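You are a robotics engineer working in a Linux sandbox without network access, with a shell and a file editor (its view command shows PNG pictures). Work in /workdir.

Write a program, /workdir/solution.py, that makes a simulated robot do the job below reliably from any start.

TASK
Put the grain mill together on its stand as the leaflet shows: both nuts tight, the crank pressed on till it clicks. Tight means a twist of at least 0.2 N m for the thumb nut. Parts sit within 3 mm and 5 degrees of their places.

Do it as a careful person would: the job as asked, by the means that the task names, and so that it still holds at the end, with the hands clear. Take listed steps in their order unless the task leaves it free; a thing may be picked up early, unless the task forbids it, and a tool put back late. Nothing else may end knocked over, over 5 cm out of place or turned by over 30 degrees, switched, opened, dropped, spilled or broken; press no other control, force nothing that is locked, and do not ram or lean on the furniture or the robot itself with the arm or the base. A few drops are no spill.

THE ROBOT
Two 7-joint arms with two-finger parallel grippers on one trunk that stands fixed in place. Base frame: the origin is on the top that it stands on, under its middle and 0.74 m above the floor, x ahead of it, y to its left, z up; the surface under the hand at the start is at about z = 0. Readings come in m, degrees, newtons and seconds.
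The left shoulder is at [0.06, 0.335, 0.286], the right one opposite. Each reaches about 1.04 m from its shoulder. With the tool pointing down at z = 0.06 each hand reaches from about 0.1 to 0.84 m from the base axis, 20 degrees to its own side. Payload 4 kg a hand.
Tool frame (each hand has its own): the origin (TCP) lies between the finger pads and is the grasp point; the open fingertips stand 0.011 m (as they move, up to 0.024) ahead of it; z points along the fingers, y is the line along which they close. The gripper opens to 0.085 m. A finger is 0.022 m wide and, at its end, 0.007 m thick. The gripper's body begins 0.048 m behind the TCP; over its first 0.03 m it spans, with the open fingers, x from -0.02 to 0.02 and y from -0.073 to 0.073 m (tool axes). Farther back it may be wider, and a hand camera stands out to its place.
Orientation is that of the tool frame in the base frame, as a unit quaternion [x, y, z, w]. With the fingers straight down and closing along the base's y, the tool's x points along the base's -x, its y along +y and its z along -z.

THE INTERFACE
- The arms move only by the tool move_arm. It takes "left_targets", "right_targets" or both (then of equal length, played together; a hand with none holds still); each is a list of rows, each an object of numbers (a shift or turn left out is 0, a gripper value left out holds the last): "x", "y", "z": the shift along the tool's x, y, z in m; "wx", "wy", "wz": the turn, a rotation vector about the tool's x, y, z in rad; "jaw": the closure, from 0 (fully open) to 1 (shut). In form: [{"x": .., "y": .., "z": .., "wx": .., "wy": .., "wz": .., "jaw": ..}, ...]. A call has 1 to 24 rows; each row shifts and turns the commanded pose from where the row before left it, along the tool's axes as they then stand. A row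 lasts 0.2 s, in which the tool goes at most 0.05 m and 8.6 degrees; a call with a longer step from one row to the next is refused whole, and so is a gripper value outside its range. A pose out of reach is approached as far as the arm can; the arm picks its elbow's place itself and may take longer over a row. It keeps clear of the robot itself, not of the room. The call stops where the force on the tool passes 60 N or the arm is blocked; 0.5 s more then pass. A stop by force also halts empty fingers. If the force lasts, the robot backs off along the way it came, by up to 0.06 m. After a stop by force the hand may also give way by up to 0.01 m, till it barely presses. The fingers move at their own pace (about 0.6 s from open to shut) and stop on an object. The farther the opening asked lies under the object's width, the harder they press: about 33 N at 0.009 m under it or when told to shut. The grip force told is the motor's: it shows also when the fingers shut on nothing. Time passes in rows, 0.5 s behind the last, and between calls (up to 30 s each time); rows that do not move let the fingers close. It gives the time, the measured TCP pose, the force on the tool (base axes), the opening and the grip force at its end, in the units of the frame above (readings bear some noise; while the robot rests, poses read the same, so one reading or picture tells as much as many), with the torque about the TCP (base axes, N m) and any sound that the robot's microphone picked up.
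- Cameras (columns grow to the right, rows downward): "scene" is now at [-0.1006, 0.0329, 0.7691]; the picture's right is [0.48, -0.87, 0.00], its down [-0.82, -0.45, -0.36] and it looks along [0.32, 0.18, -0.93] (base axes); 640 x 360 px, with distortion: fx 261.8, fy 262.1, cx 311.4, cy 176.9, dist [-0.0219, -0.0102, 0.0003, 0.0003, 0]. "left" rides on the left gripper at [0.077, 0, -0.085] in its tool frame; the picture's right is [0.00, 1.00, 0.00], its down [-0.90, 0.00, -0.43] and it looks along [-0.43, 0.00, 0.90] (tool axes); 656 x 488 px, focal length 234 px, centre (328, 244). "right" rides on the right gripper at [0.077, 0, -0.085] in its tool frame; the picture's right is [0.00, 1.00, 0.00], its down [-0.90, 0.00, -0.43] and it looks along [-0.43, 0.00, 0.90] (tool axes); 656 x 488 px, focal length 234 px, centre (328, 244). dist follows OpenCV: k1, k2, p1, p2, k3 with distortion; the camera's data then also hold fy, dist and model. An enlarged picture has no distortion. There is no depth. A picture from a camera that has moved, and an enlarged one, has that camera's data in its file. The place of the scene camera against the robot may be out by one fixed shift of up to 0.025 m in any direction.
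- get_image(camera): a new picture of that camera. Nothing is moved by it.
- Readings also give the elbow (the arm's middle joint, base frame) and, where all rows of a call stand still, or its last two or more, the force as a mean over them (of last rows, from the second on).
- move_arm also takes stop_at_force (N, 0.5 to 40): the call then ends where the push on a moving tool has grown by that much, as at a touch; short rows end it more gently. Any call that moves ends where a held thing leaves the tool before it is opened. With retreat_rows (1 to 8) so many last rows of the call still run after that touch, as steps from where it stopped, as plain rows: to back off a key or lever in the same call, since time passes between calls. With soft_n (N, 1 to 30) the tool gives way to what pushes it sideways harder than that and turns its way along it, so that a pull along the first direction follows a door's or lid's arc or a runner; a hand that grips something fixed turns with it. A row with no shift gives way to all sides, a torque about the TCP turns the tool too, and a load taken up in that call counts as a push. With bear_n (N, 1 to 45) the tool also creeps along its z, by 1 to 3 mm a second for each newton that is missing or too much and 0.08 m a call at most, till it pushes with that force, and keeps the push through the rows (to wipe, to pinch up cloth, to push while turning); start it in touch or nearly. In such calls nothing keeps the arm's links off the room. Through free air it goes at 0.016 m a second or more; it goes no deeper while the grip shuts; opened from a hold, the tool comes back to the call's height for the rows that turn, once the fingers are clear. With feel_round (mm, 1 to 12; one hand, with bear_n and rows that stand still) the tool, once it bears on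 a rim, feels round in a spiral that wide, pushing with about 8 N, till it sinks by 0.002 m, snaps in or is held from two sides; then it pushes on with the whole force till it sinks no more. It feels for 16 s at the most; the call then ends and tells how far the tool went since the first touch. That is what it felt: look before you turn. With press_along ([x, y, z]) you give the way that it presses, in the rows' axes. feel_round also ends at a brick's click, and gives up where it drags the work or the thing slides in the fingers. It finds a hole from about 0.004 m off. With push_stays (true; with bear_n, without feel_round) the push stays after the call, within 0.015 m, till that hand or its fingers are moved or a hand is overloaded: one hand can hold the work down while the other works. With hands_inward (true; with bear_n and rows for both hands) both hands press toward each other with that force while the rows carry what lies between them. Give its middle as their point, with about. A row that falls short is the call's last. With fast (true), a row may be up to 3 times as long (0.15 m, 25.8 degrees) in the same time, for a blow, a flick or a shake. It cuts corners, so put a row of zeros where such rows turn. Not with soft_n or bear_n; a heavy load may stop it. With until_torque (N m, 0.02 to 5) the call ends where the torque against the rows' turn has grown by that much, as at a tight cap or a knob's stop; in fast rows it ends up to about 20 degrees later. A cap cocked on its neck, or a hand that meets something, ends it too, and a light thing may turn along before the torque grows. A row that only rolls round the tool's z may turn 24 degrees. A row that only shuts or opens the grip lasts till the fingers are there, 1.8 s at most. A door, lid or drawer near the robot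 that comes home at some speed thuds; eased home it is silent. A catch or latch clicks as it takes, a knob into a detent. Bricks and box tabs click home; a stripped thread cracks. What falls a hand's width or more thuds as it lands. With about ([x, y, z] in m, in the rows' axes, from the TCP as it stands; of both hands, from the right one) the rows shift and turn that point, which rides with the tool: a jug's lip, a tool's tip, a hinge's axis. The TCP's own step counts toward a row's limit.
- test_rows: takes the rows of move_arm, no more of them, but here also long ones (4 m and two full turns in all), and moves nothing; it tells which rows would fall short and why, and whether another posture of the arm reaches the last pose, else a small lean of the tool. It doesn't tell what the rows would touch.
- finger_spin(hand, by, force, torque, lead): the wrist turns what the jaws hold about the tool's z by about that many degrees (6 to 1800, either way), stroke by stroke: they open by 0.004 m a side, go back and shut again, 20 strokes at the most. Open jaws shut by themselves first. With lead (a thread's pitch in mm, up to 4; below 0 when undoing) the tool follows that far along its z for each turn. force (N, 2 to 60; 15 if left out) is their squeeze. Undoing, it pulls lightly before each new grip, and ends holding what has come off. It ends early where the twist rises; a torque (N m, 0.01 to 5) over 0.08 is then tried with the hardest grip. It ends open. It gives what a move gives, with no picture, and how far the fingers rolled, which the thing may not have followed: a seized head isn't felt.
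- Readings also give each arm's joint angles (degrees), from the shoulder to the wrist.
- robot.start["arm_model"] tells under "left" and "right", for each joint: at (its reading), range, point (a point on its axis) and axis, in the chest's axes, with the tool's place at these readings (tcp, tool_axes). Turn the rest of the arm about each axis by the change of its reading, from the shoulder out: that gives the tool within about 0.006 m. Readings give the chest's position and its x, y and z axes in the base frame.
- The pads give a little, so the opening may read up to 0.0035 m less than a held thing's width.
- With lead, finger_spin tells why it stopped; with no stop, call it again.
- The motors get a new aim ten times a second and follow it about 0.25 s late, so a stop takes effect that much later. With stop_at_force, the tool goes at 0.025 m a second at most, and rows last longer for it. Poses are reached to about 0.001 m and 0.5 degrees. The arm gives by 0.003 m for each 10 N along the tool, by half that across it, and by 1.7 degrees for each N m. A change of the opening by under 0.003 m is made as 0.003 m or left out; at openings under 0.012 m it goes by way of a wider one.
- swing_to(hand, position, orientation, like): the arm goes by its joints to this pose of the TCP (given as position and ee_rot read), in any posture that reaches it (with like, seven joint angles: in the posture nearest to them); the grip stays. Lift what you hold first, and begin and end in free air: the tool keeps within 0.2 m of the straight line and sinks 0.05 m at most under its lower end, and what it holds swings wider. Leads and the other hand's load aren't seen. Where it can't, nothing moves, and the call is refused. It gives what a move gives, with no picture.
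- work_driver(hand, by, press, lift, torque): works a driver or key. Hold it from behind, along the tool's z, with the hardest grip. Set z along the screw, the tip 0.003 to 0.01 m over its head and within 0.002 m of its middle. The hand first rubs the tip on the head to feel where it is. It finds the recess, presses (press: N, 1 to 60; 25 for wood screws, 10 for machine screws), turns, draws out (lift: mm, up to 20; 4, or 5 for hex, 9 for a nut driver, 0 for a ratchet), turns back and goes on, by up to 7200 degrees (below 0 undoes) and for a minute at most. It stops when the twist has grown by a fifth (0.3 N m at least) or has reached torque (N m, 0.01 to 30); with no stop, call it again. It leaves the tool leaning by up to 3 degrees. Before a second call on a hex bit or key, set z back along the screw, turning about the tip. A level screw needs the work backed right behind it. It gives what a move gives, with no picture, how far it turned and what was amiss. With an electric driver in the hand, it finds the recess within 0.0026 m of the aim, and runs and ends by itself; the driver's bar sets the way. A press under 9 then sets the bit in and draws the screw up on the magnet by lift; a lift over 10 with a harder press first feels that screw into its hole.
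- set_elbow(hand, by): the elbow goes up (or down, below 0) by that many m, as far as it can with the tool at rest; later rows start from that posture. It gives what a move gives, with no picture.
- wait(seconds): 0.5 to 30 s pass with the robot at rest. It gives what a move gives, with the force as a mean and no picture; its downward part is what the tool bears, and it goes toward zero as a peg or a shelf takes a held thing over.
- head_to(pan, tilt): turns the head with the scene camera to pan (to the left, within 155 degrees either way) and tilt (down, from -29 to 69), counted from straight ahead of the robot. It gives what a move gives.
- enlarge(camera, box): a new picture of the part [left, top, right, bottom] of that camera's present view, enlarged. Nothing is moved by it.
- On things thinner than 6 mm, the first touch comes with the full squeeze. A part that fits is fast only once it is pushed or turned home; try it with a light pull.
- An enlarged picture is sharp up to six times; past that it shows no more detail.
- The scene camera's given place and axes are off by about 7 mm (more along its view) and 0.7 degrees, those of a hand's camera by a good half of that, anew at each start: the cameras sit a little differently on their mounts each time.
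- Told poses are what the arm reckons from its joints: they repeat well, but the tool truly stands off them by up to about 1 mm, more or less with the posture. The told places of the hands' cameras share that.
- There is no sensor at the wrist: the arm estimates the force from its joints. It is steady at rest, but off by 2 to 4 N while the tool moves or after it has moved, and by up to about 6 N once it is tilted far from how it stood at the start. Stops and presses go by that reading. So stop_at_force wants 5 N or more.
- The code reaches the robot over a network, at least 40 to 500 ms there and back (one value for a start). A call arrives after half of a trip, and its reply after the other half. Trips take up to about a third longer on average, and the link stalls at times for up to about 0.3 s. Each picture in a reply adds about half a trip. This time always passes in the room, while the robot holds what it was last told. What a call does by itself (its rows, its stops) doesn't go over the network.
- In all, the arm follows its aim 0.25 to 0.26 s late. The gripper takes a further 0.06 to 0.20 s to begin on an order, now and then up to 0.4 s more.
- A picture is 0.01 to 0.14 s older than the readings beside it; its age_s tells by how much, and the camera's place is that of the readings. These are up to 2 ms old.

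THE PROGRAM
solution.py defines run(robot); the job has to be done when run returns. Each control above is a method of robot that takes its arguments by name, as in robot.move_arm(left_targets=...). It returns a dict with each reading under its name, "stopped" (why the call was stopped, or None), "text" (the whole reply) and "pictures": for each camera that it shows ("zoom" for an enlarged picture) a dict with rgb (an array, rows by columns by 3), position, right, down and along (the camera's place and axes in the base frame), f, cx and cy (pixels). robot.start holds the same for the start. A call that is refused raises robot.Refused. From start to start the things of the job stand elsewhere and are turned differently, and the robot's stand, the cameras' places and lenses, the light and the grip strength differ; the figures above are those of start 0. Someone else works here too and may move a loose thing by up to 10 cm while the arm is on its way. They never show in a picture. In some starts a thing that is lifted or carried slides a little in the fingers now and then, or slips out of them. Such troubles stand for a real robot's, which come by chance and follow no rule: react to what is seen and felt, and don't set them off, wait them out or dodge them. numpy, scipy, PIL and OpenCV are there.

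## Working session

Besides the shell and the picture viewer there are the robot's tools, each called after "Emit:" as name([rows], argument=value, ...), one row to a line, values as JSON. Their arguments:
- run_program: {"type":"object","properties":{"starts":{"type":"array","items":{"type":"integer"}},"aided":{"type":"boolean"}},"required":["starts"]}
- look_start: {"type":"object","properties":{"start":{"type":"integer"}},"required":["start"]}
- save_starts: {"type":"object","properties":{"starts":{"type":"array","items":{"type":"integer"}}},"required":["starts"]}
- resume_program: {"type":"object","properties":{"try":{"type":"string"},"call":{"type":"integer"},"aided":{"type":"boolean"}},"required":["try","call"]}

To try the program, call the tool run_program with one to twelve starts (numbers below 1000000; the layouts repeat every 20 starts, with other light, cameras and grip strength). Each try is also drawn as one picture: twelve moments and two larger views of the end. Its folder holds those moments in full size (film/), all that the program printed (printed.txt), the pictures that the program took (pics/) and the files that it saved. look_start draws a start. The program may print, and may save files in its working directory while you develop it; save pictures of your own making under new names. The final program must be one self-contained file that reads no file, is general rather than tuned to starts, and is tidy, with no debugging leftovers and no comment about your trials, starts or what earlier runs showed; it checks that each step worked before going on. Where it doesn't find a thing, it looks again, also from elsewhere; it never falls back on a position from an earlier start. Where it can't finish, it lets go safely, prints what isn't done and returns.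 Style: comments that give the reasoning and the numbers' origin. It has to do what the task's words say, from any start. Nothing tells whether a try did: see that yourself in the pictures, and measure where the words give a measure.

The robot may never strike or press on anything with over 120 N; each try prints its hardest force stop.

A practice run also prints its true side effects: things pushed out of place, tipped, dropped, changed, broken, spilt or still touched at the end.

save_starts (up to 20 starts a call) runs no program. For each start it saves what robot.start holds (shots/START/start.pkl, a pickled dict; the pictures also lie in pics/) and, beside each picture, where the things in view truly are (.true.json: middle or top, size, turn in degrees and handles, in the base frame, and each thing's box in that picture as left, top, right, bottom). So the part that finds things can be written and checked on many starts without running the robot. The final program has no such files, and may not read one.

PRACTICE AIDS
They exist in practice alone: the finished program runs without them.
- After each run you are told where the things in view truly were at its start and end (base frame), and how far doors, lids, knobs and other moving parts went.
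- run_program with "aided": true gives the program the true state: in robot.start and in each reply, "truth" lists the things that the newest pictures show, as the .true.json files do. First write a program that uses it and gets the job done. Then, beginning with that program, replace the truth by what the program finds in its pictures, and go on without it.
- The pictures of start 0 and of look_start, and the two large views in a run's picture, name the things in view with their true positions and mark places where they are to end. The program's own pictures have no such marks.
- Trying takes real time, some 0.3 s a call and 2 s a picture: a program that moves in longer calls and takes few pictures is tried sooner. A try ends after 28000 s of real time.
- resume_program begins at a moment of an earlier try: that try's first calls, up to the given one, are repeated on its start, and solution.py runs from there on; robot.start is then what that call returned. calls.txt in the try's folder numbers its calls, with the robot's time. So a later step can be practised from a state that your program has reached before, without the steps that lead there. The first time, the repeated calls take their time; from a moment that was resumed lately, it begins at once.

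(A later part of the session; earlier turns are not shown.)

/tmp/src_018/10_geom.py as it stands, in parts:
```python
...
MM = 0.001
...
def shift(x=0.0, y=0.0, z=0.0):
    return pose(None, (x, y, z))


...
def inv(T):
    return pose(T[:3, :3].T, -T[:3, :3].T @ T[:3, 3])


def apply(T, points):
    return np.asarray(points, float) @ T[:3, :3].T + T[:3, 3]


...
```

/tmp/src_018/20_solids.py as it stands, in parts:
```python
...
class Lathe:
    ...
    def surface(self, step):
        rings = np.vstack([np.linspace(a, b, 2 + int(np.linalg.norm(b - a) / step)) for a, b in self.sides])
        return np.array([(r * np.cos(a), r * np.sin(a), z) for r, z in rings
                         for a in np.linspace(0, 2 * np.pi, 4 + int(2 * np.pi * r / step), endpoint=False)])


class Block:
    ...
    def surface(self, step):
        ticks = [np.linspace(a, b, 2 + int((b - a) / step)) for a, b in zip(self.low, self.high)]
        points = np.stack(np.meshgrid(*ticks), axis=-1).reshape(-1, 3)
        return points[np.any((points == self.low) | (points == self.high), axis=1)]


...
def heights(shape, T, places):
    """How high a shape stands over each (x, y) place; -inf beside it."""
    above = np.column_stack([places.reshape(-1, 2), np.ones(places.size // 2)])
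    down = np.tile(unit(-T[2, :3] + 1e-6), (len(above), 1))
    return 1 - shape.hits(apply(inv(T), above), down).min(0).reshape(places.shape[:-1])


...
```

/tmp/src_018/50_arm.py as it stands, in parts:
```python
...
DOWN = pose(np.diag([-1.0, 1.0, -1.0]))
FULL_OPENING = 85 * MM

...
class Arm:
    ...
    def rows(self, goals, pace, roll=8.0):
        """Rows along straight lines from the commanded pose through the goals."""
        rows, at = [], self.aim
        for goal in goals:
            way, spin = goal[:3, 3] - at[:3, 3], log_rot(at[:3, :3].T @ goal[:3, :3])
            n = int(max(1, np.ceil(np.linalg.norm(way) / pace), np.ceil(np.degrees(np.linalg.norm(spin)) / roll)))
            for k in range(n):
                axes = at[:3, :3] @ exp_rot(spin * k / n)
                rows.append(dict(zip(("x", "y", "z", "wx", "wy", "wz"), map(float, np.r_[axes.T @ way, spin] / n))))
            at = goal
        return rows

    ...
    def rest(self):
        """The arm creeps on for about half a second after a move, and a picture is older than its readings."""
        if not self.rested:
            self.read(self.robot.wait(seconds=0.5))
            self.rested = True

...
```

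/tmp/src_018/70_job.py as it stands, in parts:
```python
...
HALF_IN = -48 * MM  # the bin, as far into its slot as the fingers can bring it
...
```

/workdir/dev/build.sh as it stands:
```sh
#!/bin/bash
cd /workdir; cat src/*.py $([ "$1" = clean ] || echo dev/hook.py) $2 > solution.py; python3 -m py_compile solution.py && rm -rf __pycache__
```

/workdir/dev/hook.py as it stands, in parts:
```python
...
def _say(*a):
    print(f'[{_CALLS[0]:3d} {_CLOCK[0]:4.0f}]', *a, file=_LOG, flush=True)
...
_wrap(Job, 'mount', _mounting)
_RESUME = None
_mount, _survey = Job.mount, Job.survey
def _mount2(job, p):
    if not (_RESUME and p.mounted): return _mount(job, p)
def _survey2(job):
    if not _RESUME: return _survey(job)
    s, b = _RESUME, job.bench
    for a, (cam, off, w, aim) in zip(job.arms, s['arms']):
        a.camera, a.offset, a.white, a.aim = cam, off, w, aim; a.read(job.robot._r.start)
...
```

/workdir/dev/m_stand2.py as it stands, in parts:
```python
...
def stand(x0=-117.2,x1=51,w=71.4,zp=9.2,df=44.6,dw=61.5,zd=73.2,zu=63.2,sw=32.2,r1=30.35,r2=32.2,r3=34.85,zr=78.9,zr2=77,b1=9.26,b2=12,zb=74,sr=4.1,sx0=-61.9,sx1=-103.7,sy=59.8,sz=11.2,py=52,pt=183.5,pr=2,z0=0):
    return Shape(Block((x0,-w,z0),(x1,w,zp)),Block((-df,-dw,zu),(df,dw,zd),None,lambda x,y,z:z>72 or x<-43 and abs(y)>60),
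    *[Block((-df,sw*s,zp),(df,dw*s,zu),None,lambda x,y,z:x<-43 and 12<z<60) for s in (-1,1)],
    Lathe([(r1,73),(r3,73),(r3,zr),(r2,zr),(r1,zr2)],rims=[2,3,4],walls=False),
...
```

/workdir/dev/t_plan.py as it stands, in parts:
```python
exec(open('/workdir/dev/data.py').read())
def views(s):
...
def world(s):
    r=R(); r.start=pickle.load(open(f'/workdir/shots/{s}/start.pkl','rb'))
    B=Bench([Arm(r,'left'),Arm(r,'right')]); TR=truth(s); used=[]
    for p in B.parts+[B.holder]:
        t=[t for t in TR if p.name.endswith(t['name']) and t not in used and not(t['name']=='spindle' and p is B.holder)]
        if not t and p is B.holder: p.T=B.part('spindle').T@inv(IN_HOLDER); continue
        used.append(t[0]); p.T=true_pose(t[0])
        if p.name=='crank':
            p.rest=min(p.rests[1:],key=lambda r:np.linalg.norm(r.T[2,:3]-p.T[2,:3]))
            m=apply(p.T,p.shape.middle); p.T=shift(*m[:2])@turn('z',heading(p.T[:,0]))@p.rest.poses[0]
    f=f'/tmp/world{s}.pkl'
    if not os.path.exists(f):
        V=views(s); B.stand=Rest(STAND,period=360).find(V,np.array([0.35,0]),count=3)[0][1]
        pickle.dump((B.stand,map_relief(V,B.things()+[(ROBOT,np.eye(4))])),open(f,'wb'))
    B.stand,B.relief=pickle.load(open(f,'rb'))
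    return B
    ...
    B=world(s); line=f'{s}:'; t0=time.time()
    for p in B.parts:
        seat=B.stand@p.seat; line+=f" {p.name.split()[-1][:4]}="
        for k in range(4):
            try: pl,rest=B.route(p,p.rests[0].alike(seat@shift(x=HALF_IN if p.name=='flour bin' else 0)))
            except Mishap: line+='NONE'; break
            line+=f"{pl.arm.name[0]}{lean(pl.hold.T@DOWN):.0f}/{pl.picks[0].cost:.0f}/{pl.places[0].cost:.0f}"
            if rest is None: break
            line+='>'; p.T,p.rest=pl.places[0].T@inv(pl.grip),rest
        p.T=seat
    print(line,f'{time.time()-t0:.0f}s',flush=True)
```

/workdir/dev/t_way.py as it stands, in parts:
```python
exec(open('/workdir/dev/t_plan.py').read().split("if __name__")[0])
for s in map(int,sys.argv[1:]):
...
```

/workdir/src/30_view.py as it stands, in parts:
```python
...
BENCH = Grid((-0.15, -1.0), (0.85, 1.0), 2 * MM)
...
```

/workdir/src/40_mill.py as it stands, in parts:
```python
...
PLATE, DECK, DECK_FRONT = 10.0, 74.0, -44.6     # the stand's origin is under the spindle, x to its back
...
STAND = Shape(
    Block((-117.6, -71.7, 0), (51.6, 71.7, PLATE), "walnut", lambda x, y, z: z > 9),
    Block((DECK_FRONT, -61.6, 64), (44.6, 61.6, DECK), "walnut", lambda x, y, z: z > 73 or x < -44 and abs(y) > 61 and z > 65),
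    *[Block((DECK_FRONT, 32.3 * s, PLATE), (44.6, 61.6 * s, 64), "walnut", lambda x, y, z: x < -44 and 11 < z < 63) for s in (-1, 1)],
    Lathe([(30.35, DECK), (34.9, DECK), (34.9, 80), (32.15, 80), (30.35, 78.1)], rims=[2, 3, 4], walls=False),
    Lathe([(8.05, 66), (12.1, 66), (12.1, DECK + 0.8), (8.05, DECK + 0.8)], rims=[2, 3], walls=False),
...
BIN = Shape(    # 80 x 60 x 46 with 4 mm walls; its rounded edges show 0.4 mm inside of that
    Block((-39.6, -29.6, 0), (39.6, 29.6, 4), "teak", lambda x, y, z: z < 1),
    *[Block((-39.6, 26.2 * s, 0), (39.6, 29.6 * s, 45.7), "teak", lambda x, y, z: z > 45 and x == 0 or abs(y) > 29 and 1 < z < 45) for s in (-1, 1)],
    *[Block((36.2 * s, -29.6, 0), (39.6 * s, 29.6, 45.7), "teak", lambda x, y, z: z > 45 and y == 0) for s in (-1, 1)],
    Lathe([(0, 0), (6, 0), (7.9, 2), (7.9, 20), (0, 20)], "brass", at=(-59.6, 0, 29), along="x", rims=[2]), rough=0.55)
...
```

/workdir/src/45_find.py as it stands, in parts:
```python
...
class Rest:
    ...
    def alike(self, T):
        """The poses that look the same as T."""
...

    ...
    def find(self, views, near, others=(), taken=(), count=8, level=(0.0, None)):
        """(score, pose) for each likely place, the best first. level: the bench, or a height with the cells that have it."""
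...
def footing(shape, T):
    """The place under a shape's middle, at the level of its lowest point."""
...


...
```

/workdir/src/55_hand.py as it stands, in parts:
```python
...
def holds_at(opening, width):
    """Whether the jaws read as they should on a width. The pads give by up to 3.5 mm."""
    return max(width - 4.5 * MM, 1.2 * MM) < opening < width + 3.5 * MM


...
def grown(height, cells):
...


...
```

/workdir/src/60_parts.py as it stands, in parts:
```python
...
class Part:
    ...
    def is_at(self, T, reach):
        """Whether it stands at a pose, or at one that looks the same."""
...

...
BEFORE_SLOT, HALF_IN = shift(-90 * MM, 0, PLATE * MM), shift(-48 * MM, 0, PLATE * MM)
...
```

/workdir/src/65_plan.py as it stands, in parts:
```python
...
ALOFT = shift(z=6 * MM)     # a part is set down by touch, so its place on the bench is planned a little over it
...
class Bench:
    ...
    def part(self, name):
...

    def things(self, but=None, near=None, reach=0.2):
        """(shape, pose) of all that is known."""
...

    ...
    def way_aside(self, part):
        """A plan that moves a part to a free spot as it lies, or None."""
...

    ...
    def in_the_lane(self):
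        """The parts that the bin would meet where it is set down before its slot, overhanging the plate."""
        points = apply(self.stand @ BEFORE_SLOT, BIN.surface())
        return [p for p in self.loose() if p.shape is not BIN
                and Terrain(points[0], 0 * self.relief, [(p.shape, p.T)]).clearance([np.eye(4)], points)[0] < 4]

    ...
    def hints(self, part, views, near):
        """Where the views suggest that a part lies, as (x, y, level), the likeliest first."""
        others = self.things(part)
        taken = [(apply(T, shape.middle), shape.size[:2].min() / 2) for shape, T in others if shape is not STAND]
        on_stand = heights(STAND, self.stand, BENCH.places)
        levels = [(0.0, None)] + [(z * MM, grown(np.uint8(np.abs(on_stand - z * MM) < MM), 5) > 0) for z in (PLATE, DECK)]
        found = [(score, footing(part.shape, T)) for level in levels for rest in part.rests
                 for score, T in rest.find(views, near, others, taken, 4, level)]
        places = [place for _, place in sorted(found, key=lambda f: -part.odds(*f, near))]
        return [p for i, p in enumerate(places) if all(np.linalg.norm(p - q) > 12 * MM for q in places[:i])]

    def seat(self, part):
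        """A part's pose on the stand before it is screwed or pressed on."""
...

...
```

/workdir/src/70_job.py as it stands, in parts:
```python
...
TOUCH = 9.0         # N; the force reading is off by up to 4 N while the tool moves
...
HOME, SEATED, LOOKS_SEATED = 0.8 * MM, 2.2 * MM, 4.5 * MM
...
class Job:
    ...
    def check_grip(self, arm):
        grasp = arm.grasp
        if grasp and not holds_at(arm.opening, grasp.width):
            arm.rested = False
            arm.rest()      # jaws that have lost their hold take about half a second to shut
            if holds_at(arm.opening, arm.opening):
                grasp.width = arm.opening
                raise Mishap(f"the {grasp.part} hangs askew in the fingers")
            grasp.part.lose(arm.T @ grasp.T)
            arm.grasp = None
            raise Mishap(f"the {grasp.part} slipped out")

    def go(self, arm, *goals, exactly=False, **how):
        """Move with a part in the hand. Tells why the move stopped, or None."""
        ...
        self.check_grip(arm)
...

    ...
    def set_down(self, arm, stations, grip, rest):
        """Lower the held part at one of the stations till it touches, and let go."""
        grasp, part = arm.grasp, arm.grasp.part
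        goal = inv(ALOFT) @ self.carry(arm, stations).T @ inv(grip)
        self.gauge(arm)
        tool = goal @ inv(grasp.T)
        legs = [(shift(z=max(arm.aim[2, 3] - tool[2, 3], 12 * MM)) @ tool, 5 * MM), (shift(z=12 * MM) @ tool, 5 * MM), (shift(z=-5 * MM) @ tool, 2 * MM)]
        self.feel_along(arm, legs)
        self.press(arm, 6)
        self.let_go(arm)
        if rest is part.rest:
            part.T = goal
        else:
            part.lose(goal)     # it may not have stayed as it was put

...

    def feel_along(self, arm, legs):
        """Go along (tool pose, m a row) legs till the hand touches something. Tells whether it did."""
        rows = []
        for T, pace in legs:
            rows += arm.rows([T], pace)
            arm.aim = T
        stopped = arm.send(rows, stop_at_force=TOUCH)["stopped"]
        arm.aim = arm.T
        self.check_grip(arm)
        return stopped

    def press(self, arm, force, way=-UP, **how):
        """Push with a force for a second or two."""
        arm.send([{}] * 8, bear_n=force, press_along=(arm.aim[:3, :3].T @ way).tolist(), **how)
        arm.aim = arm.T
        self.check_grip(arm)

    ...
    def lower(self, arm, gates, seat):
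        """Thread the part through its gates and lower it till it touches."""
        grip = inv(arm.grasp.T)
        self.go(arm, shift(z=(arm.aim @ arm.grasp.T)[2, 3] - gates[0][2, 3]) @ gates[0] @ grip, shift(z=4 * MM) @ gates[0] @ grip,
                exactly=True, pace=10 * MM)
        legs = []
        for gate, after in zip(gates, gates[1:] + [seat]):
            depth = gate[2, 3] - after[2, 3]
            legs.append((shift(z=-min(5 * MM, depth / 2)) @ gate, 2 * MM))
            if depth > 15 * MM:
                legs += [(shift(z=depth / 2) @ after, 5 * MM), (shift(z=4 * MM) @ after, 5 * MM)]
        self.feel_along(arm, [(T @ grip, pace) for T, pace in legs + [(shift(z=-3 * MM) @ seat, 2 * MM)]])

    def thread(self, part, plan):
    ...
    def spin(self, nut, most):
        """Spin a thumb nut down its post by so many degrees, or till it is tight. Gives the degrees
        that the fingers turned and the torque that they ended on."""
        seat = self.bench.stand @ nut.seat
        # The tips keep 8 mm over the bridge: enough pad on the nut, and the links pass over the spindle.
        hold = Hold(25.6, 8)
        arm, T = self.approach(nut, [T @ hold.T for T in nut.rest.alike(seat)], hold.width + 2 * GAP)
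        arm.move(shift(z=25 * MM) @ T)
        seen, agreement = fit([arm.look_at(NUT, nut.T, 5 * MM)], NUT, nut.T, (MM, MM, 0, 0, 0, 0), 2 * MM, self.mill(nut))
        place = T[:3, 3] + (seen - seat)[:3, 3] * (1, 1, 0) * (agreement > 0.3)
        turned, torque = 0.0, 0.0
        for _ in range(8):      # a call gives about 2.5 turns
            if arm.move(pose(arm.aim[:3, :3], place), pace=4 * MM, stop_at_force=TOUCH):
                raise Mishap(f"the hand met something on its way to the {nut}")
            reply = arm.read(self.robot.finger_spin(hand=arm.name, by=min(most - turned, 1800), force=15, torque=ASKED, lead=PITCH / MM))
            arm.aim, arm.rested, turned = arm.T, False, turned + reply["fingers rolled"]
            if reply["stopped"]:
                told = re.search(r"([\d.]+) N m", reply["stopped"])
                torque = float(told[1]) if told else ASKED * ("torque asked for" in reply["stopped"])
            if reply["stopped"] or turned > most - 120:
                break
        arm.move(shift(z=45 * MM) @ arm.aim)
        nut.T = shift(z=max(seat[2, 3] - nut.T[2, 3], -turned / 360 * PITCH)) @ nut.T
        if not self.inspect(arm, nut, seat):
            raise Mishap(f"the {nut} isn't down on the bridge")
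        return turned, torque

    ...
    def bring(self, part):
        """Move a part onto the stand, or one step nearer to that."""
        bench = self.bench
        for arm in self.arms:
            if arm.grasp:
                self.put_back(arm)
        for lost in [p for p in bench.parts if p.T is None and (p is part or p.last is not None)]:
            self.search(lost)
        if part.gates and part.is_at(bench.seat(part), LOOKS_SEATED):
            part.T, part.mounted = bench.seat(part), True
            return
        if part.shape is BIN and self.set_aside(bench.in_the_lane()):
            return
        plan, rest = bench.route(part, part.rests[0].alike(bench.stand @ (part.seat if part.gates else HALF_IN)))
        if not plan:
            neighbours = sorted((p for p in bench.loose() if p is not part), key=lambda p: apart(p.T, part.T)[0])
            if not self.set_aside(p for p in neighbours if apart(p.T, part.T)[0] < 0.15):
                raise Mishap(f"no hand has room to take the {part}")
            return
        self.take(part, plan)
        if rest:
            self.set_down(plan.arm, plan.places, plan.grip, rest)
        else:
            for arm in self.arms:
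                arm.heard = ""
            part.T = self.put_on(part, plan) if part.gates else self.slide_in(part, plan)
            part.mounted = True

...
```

```bash
cd /workdir; cat > /tmp/e3.py <<'EOF'
import sys; sys.path.insert(0,'/workdir/dev'); from ed import ed
ed('55_hand.py',
'''    return max(width - 4.5 * MM, 1.2 * MM) < opening''','''    return max(width - 4.5 * MM, SHUT) < opening''')
ed('50_arm.py',
'FULL_OPENING = 85 * MM', 'FULL_OPENING, SHUT = 85 * MM, 1.2 * MM      # empty jaws read less than SHUT',
'''        """Rows along straight lines from the commanded pose through the goals."""
        rows, at = [], self.aim
        for goal in goals:
''','''        """Rows along straight lines from the commanded pose through the goals; one pace for all or one for each."""
        rows, at = [], self.aim
        for goal, step in zip(goals, np.broadcast_to(pace, len(goals))):
''', 'np.ceil(np.linalg.norm(way) / pace)', 'np.ceil(np.linalg.norm(way) / step)')
ed('65_plan.py',
'''        others = self.things(part)
        taken = [(apply(T, shape.middle), shape.size[:2].min() / 2) for shape, T in others if shape is not STAND]
        on_stand = heights(STAND, self.stand, BENCH.places)
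        levels = [(0.0, None)] + [(z * MM, grown(np.uint8(np.abs(on_stand - z * MM) < MM), 5) > 0) for z in (PLATE, DECK)]
        found = [(score, footing(part.shape, T)) for level in levels for rest in part.rests
                 for score, T in rest.find(views, near, others, taken, 4, level)]
''','''        others, on_stand, found = self.things(part), heights(STAND, self.stand, BENCH.places), []
        for z in (0.0, PLATE * MM, DECK * MM):
            extent = grown(np.uint8(np.abs(on_stand - z) < MM), 5) > 0 if z else None
            taken = [(apply(T, shape.middle), shape.size[:2].min() / 2) for shape, T in others
                     if shape is not STAND and apply(T, shape.hull)[:, 2].max() > z]
            found += [(score, footing(part.shape, T)) for rest in part.rests for score, T in rest.find(views, near, others, taken, 4, (z, extent))]
''')
ed('70_job.py',
'if holds_at(arm.opening, arm.opening):', 'if arm.opening > SHUT:',
('    def feel_along(', '    def press(self'), '',
'''        legs = [(shift(z=max(arm.aim[2, 3] - tool[2, 3], 12 * MM)) @ tool, 5 * MM), (shift(z=12 * MM) @ tool, 5 * MM), (shift(z=-5 * MM) @ tool, 2 * MM)]
        self.feel_along(arm, legs)
''','''        self.go(arm, *[shift(z=z) @ tool for z in (max(arm.aim[2, 3] - tool[2, 3], 12 * MM), 12 * MM, -5 * MM)],
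                pace=(5 * MM, 5 * MM, 2 * MM), stop_at_force=TOUCH)
''',
'''        self.feel_along(arm, [(T @ grip, pace) for T, pace in legs + [(shift(z=-3 * MM) @ seat, 2 * MM)]])
''','''        poses, paces = zip(*legs, (shift(z=-3 * MM) @ seat, 2 * MM))
        self.go(arm, *[T @ grip for T in poses], pace=paces, stop_at_force=TOUCH)
''',
'by=min(most - turned, 1800)', 'by=float(np.clip(most - turned, 60, 1800))',
'if part.gates and part.is_at(bench.seat(part), LOOKS_SEATED):', 'if part.gates and part.is_at(bench.seat(part), LOOKS_SEATED + part.proud):')
ed('dev/hook.py', "_RESUME = None\n", '''_RESUME = None
_mount0 = Job.mount
def _mount1(job, p):
    _mount0(job, p)
    if p.name == 'setting ring':
        for n in ('left thumb nut', 'right thumb nut'): _say(' RECHECK', job.spin(job.bench.part(n), 4000))
Job.mount = _mount1
''')
ed('dev/t_plan.py', "p.rests[0].alike(seat@shift(x=HALF_IN if p.name=='flour bin' else 0)))\n            except Mishap: line+='NONE'; break",
 "p.rests[0].alike(B.stand@HALF_IN if p.name=='flour bin' else seat))\n            except Mishap: line+='NONE'; break\n            if not pl: line+='NONE'; break",
 "p.T,p.rest=pl.places[0].T@inv(pl.grip),rest", "p.T,p.rest=inv(ALOFT)@pl.places[0].T@inv(pl.grip),rest",
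 "p.rests[1:],key", "p.rests[1:3],key",
 "    for p in B.parts:\n        seat=", "    for q in B.in_the_lane():\n        pl=B.way_aside(q); line+=f' LANE {q} {bool(pl)}'\n        if pl: q.T=inv(ALOFT)@pl.places[0].T@inv(pl.grip)\n    for p in B.parts:\n        seat=",
 "        p.T=seat\n", "        p.T=seat; p.mounted=True\n")
EOF
python3 /tmp/e3.py; dev/build.sh; export OMP_NUM_THREADS=1; head -5 dev/data.py; (python3 dev/t_plan.py 0 1 2 3 4 5 6 7 8 9 > /tmp/p1.txt 2>&1 &  python3 dev/t_plan.py 10 11 12 13 14 15 16 17 18 19 > /tmp/p2.txt 2>&1; wait); cat /tmp/p1.txt /tmp/p2.txt
```

```text
exec(open('/workdir/dev/dv.py').read())
from importlib import util
sys.path.insert(0,'/workdir/dev')
from truth import truth
def survey(s): return pickle.load(open(glob.glob(f'/workdir/runs/00[89]_start{s}/log.pkl')[0],'rb'))
0: LANE spacer True bin=r15/1/2 bush=l0/1/2 spin=r0/1/1 spac=l35/1/2 burr=l40/6/5 hous=r35/1/2 burr=r40/3/2 hopp=l0/1/2 brid=r20/1/1 nut=r0/1/1 nut=l0/1/1 bush=l0/1/1 ring=l0/1/1 cran=r35/2/1>l0/1/1 11s
1: bin=r0/1/1 bush=l0/1/2 spin=r0/1/1 spac=l35/1/3 burr=r45/1/2 hous=r40/2/3 burr=r45/2/3 hopp=l0/1/2 brid=l20/1/1 nut=l0/1/1 nut=r0/1/1 bush=r0/1/1 ring=r0/1/1 cran=l35/1/1>l0/1/1 10s
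2: bin=r0/1/1 bush=r0/1/2 spin=l15/1/1 spac=r45/1/2 burr=r45/2/2 hous=r45/1/2 burr=r45/2/2 hopp=l15/2/2 brid=l0/1/2 nut=l0/2/1 nut=r0/1/1 bush=r0/1/2 ring=l0/1/1 cran=l45/1/1>r0/1/2 11s
3: bin=r15/2/2 bush=r0/1/2 spin=r0/1/1 spac=r40/1/2 burr=r45/2/2 hous=r45/2/3 burr=r45/1/3 hopp=l0/1/2 brid=l0/1/1 nut=r0/1/1 nut=r0/1/1 bush=l15/1/1 ring=r0/1/1 cran=r45/4/1>l0/1/1 10s
4: LANE burr housing True bin=r15/1/2 bush=l25/1/3 spin=r0/1/1 spac=r35/1/2 burr=l45/1/3 hous=r45/1/3 burr=r45/2/3 hopp=r15/1/2 brid=l0/1/1 nut=r0/1/1 nut=l25/1/1 bush=l0/1/1 ring=l0/1/1 cran=l20/8/1>r35/1/1>l0/1/1 26s
5: bin=r15/1/2 bush=l0/1/2 spin=l15/1/1 spac=r45/1/2 burr=r45/2/2 hous=r45/1/3 burr=r40/1/2 hopp=r15/1/2 brid=l20/1/1 nut=r15/1/1 nut=r0/1/1 bush=l15/1/1 ring=l0/1/1 cran=l0/1/1>r45/2/1>l0/1/1 26s
6: bin=r15/2/2 bush=l0/1/2 spin=r0/1/1 spac=r35/1/3 burr=r35/4/6 hous=r45/1/3 burr=l40/1/4 hopp=r15/1/2 brid=l0/1/1 nut=r0/1/1 nut=r0/1/1 bush=l15/1/1 ring=l0/1/1 cran=r35/2/1>l0/1/1 10s
7: bin=r15/1/1 bush=r0/1/2 spin=l0/1/1 spac=r45/1/2 burr=r45/1/2 hous=r45/1/2 burr=r45/1/2 hopp=r15/1/2 brid=l0/1/1 nut=l35/3/1 nut=r0/1/1 bush=r0/1/2 ring=l0/1/1 cran=l0/1/1>l45/4/1>r0/1/2 26s
8: bin=l0/1/1 bush=l0/1/2 spin=r0/1/1 spac=r35/3/3 burr=l45/1/2 hous=r40/1/3 burr=l40/1/3 hopp=l0/1/2 brid=r0/1/1 nut=l0/1/1 nut=l25/1/1 bush=r0/1/1 ring=r0/1/1 cran=r0/1/1>l45/2/1>r0/1/1 27s
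9: bin=r15/1/2 bush=r0/1/2 spin=l15/1/1 spac=l40/1/3 burr=l45/3/3 hous=r45/1/3 burr=r40/3/2 hopp=l0/1/2 brid=r20/1/1 nut=l0/1/1 nut=r0/1/1 bush=l0/1/1 ring=l0/1/1 cran=r55/1/3>r0/1/1 9s
10: bin=r0/1/1 bush=r0/1/2 spin=l15/1/1 spac=l45/2/2 burr=l45/2/2 hous=l45/2/3 burr=l40/1/2 hopp=r0/1/2 brid=l0/1/1 nut=r0/1/1 nut=l0/1/1 bush=l15/1/1 ring=r0/1/1 cran=l35/2/1>r0/1/1 10s
11: bin=r15/1/1 bush=l0/1/2 spin=l15/1/1 spac=r45/1/2 burr=r45/1/2 hous=r45/3/2 burr=r45/1/2 hopp=l0/1/2 brid=l0/1/1 nut=r0/1/1 nut=l0/1/1 bush=l0/1/1 ring=l0/1/1 cran=l20/1/1>l45/1/1>l0/1/1 25s
12: bin=l15/3/2 bush=l0/1/2 spin=r0/1/1 spac=l45/1/2 burr=l45/1/2 hous=r35/1/4 burr=l45/1/3 hopp=r0/1/2 brid=l0/1/1 nut=r0/1/1 nut=l0/1/1 bush=l25/1/2 ring=l0/1/1 cran=r35/2/3>r0/1/1 9s
13: bin=r0/1/1 bush=r0/1/2 spin=l15/1/1 spac=r35/2/3 burr=r45/1/2 hous=r40/1/2 burr=r45/1/3 hopp=l0/1/2 brid=l0/1/1 nut=r15/1/1 nut=r0/1/1 bush=l0/1/1 ring=l0/1/1 cran=l45/3/1>l0/1/1 10s
14: bin=l30/3/3>r15/1/1 bush=r0/1/2 spin=l15/1/1 spac=l35/4/3 burr=r45/1/2 hous=r45/2/2 burr=r45/1/2 hopp=l0/1/2 brid=l20/1/1 nut=r0/1/1 nut=l0/1/1 bush=r0/1/2 ring=l0/1/1 cran=l45/2/2>r0/1/2 13s
15: bin=r15/1/2 bush=l0/1/2 spin=r15/1/1 spac=l45/1/3 burr=r45/2/2 hous=r45/1/3 burr=r40/1/2 hopp=l0/1/2 brid=r0/1/1 nut=l35/4/1 nut=l0/1/1 bush=l0/1/1 ring=l0/1/1 cran=l0/2/1>l35/2/2>l0/1/1 26s
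16: bin=l15/1/2 bush=r0/1/2 spin=r0/1/1 spac=l45/1/2 burr=l45/1/2 hous=l40/1/2 burr=l45/1/3 hopp=r0/1/2 brid=l20/1/1 nut=r0/1/1 nut=r0/1/1 bush=l0/1/1 ring=r0/1/1 cran=l20/3/3>r45/1/2>r0/1/1 24s
17: bin=r15/1/2 bush=r0/2/2 spin=r0/1/1 spac=l40/1/3 burr=r45/1/2 hous=r45/1/3 burr=l40/1/4 hopp=l0/1/2 brid=r20/1/1 nut=l0/1/1 nut=l0/1/1 bush=l0/1/1 ring=l0/1/1 cran=r45/3/1>l0/1/1 10s
18: bin=r15/1/2 bush=l0/1/2 spin=l15/1/1 spac=r40/1/2 burr=r40/2/2 hous=r40/1/2 burr=r40/2/2 hopp=l0/1/2 brid=l0/1/1 nut=r35/1/1 nut=r15/1/1 bush=l0/1/1 ring=l0/1/1 cran=l45/1/1>r0/1/2 11s
19: bin=l30/1/1>r0/2/8 bush=r0/1/3 spin=r0/1/1 spac=r35/1/4 burr=r40/1/5 hous=r40/3/5 burr=r40/2/5 hopp=r0/1/2 brid=r20/1/1 nut=r0/2/1 nut=r0/2/1 bush=l25/1/2 ring=r25/2/1 cran=r20/1/2>l45/1/1>r0/3/2 29s
```

```bash
cd /workdir; python3 - <<'EOF'
import sys; sys.path.insert(0,'/workdir/dev'); from ed import ed
ed('65_plan.py','points = apply(self.stand @ BEFORE_SLOT, BIN.surface())','points = apply(shift(z=MM) @ self.stand @ BEFORE_SLOT, BIN.surface())')
EOF
dev/build.sh; rm -rf /tmp/src_019; cp -r src /tmp/src_019; df -h /workdir | tail -1; du -sh runs
```

```text
/dev/vda        252G  3.5G   78G   5% /
2.0G	runs
```

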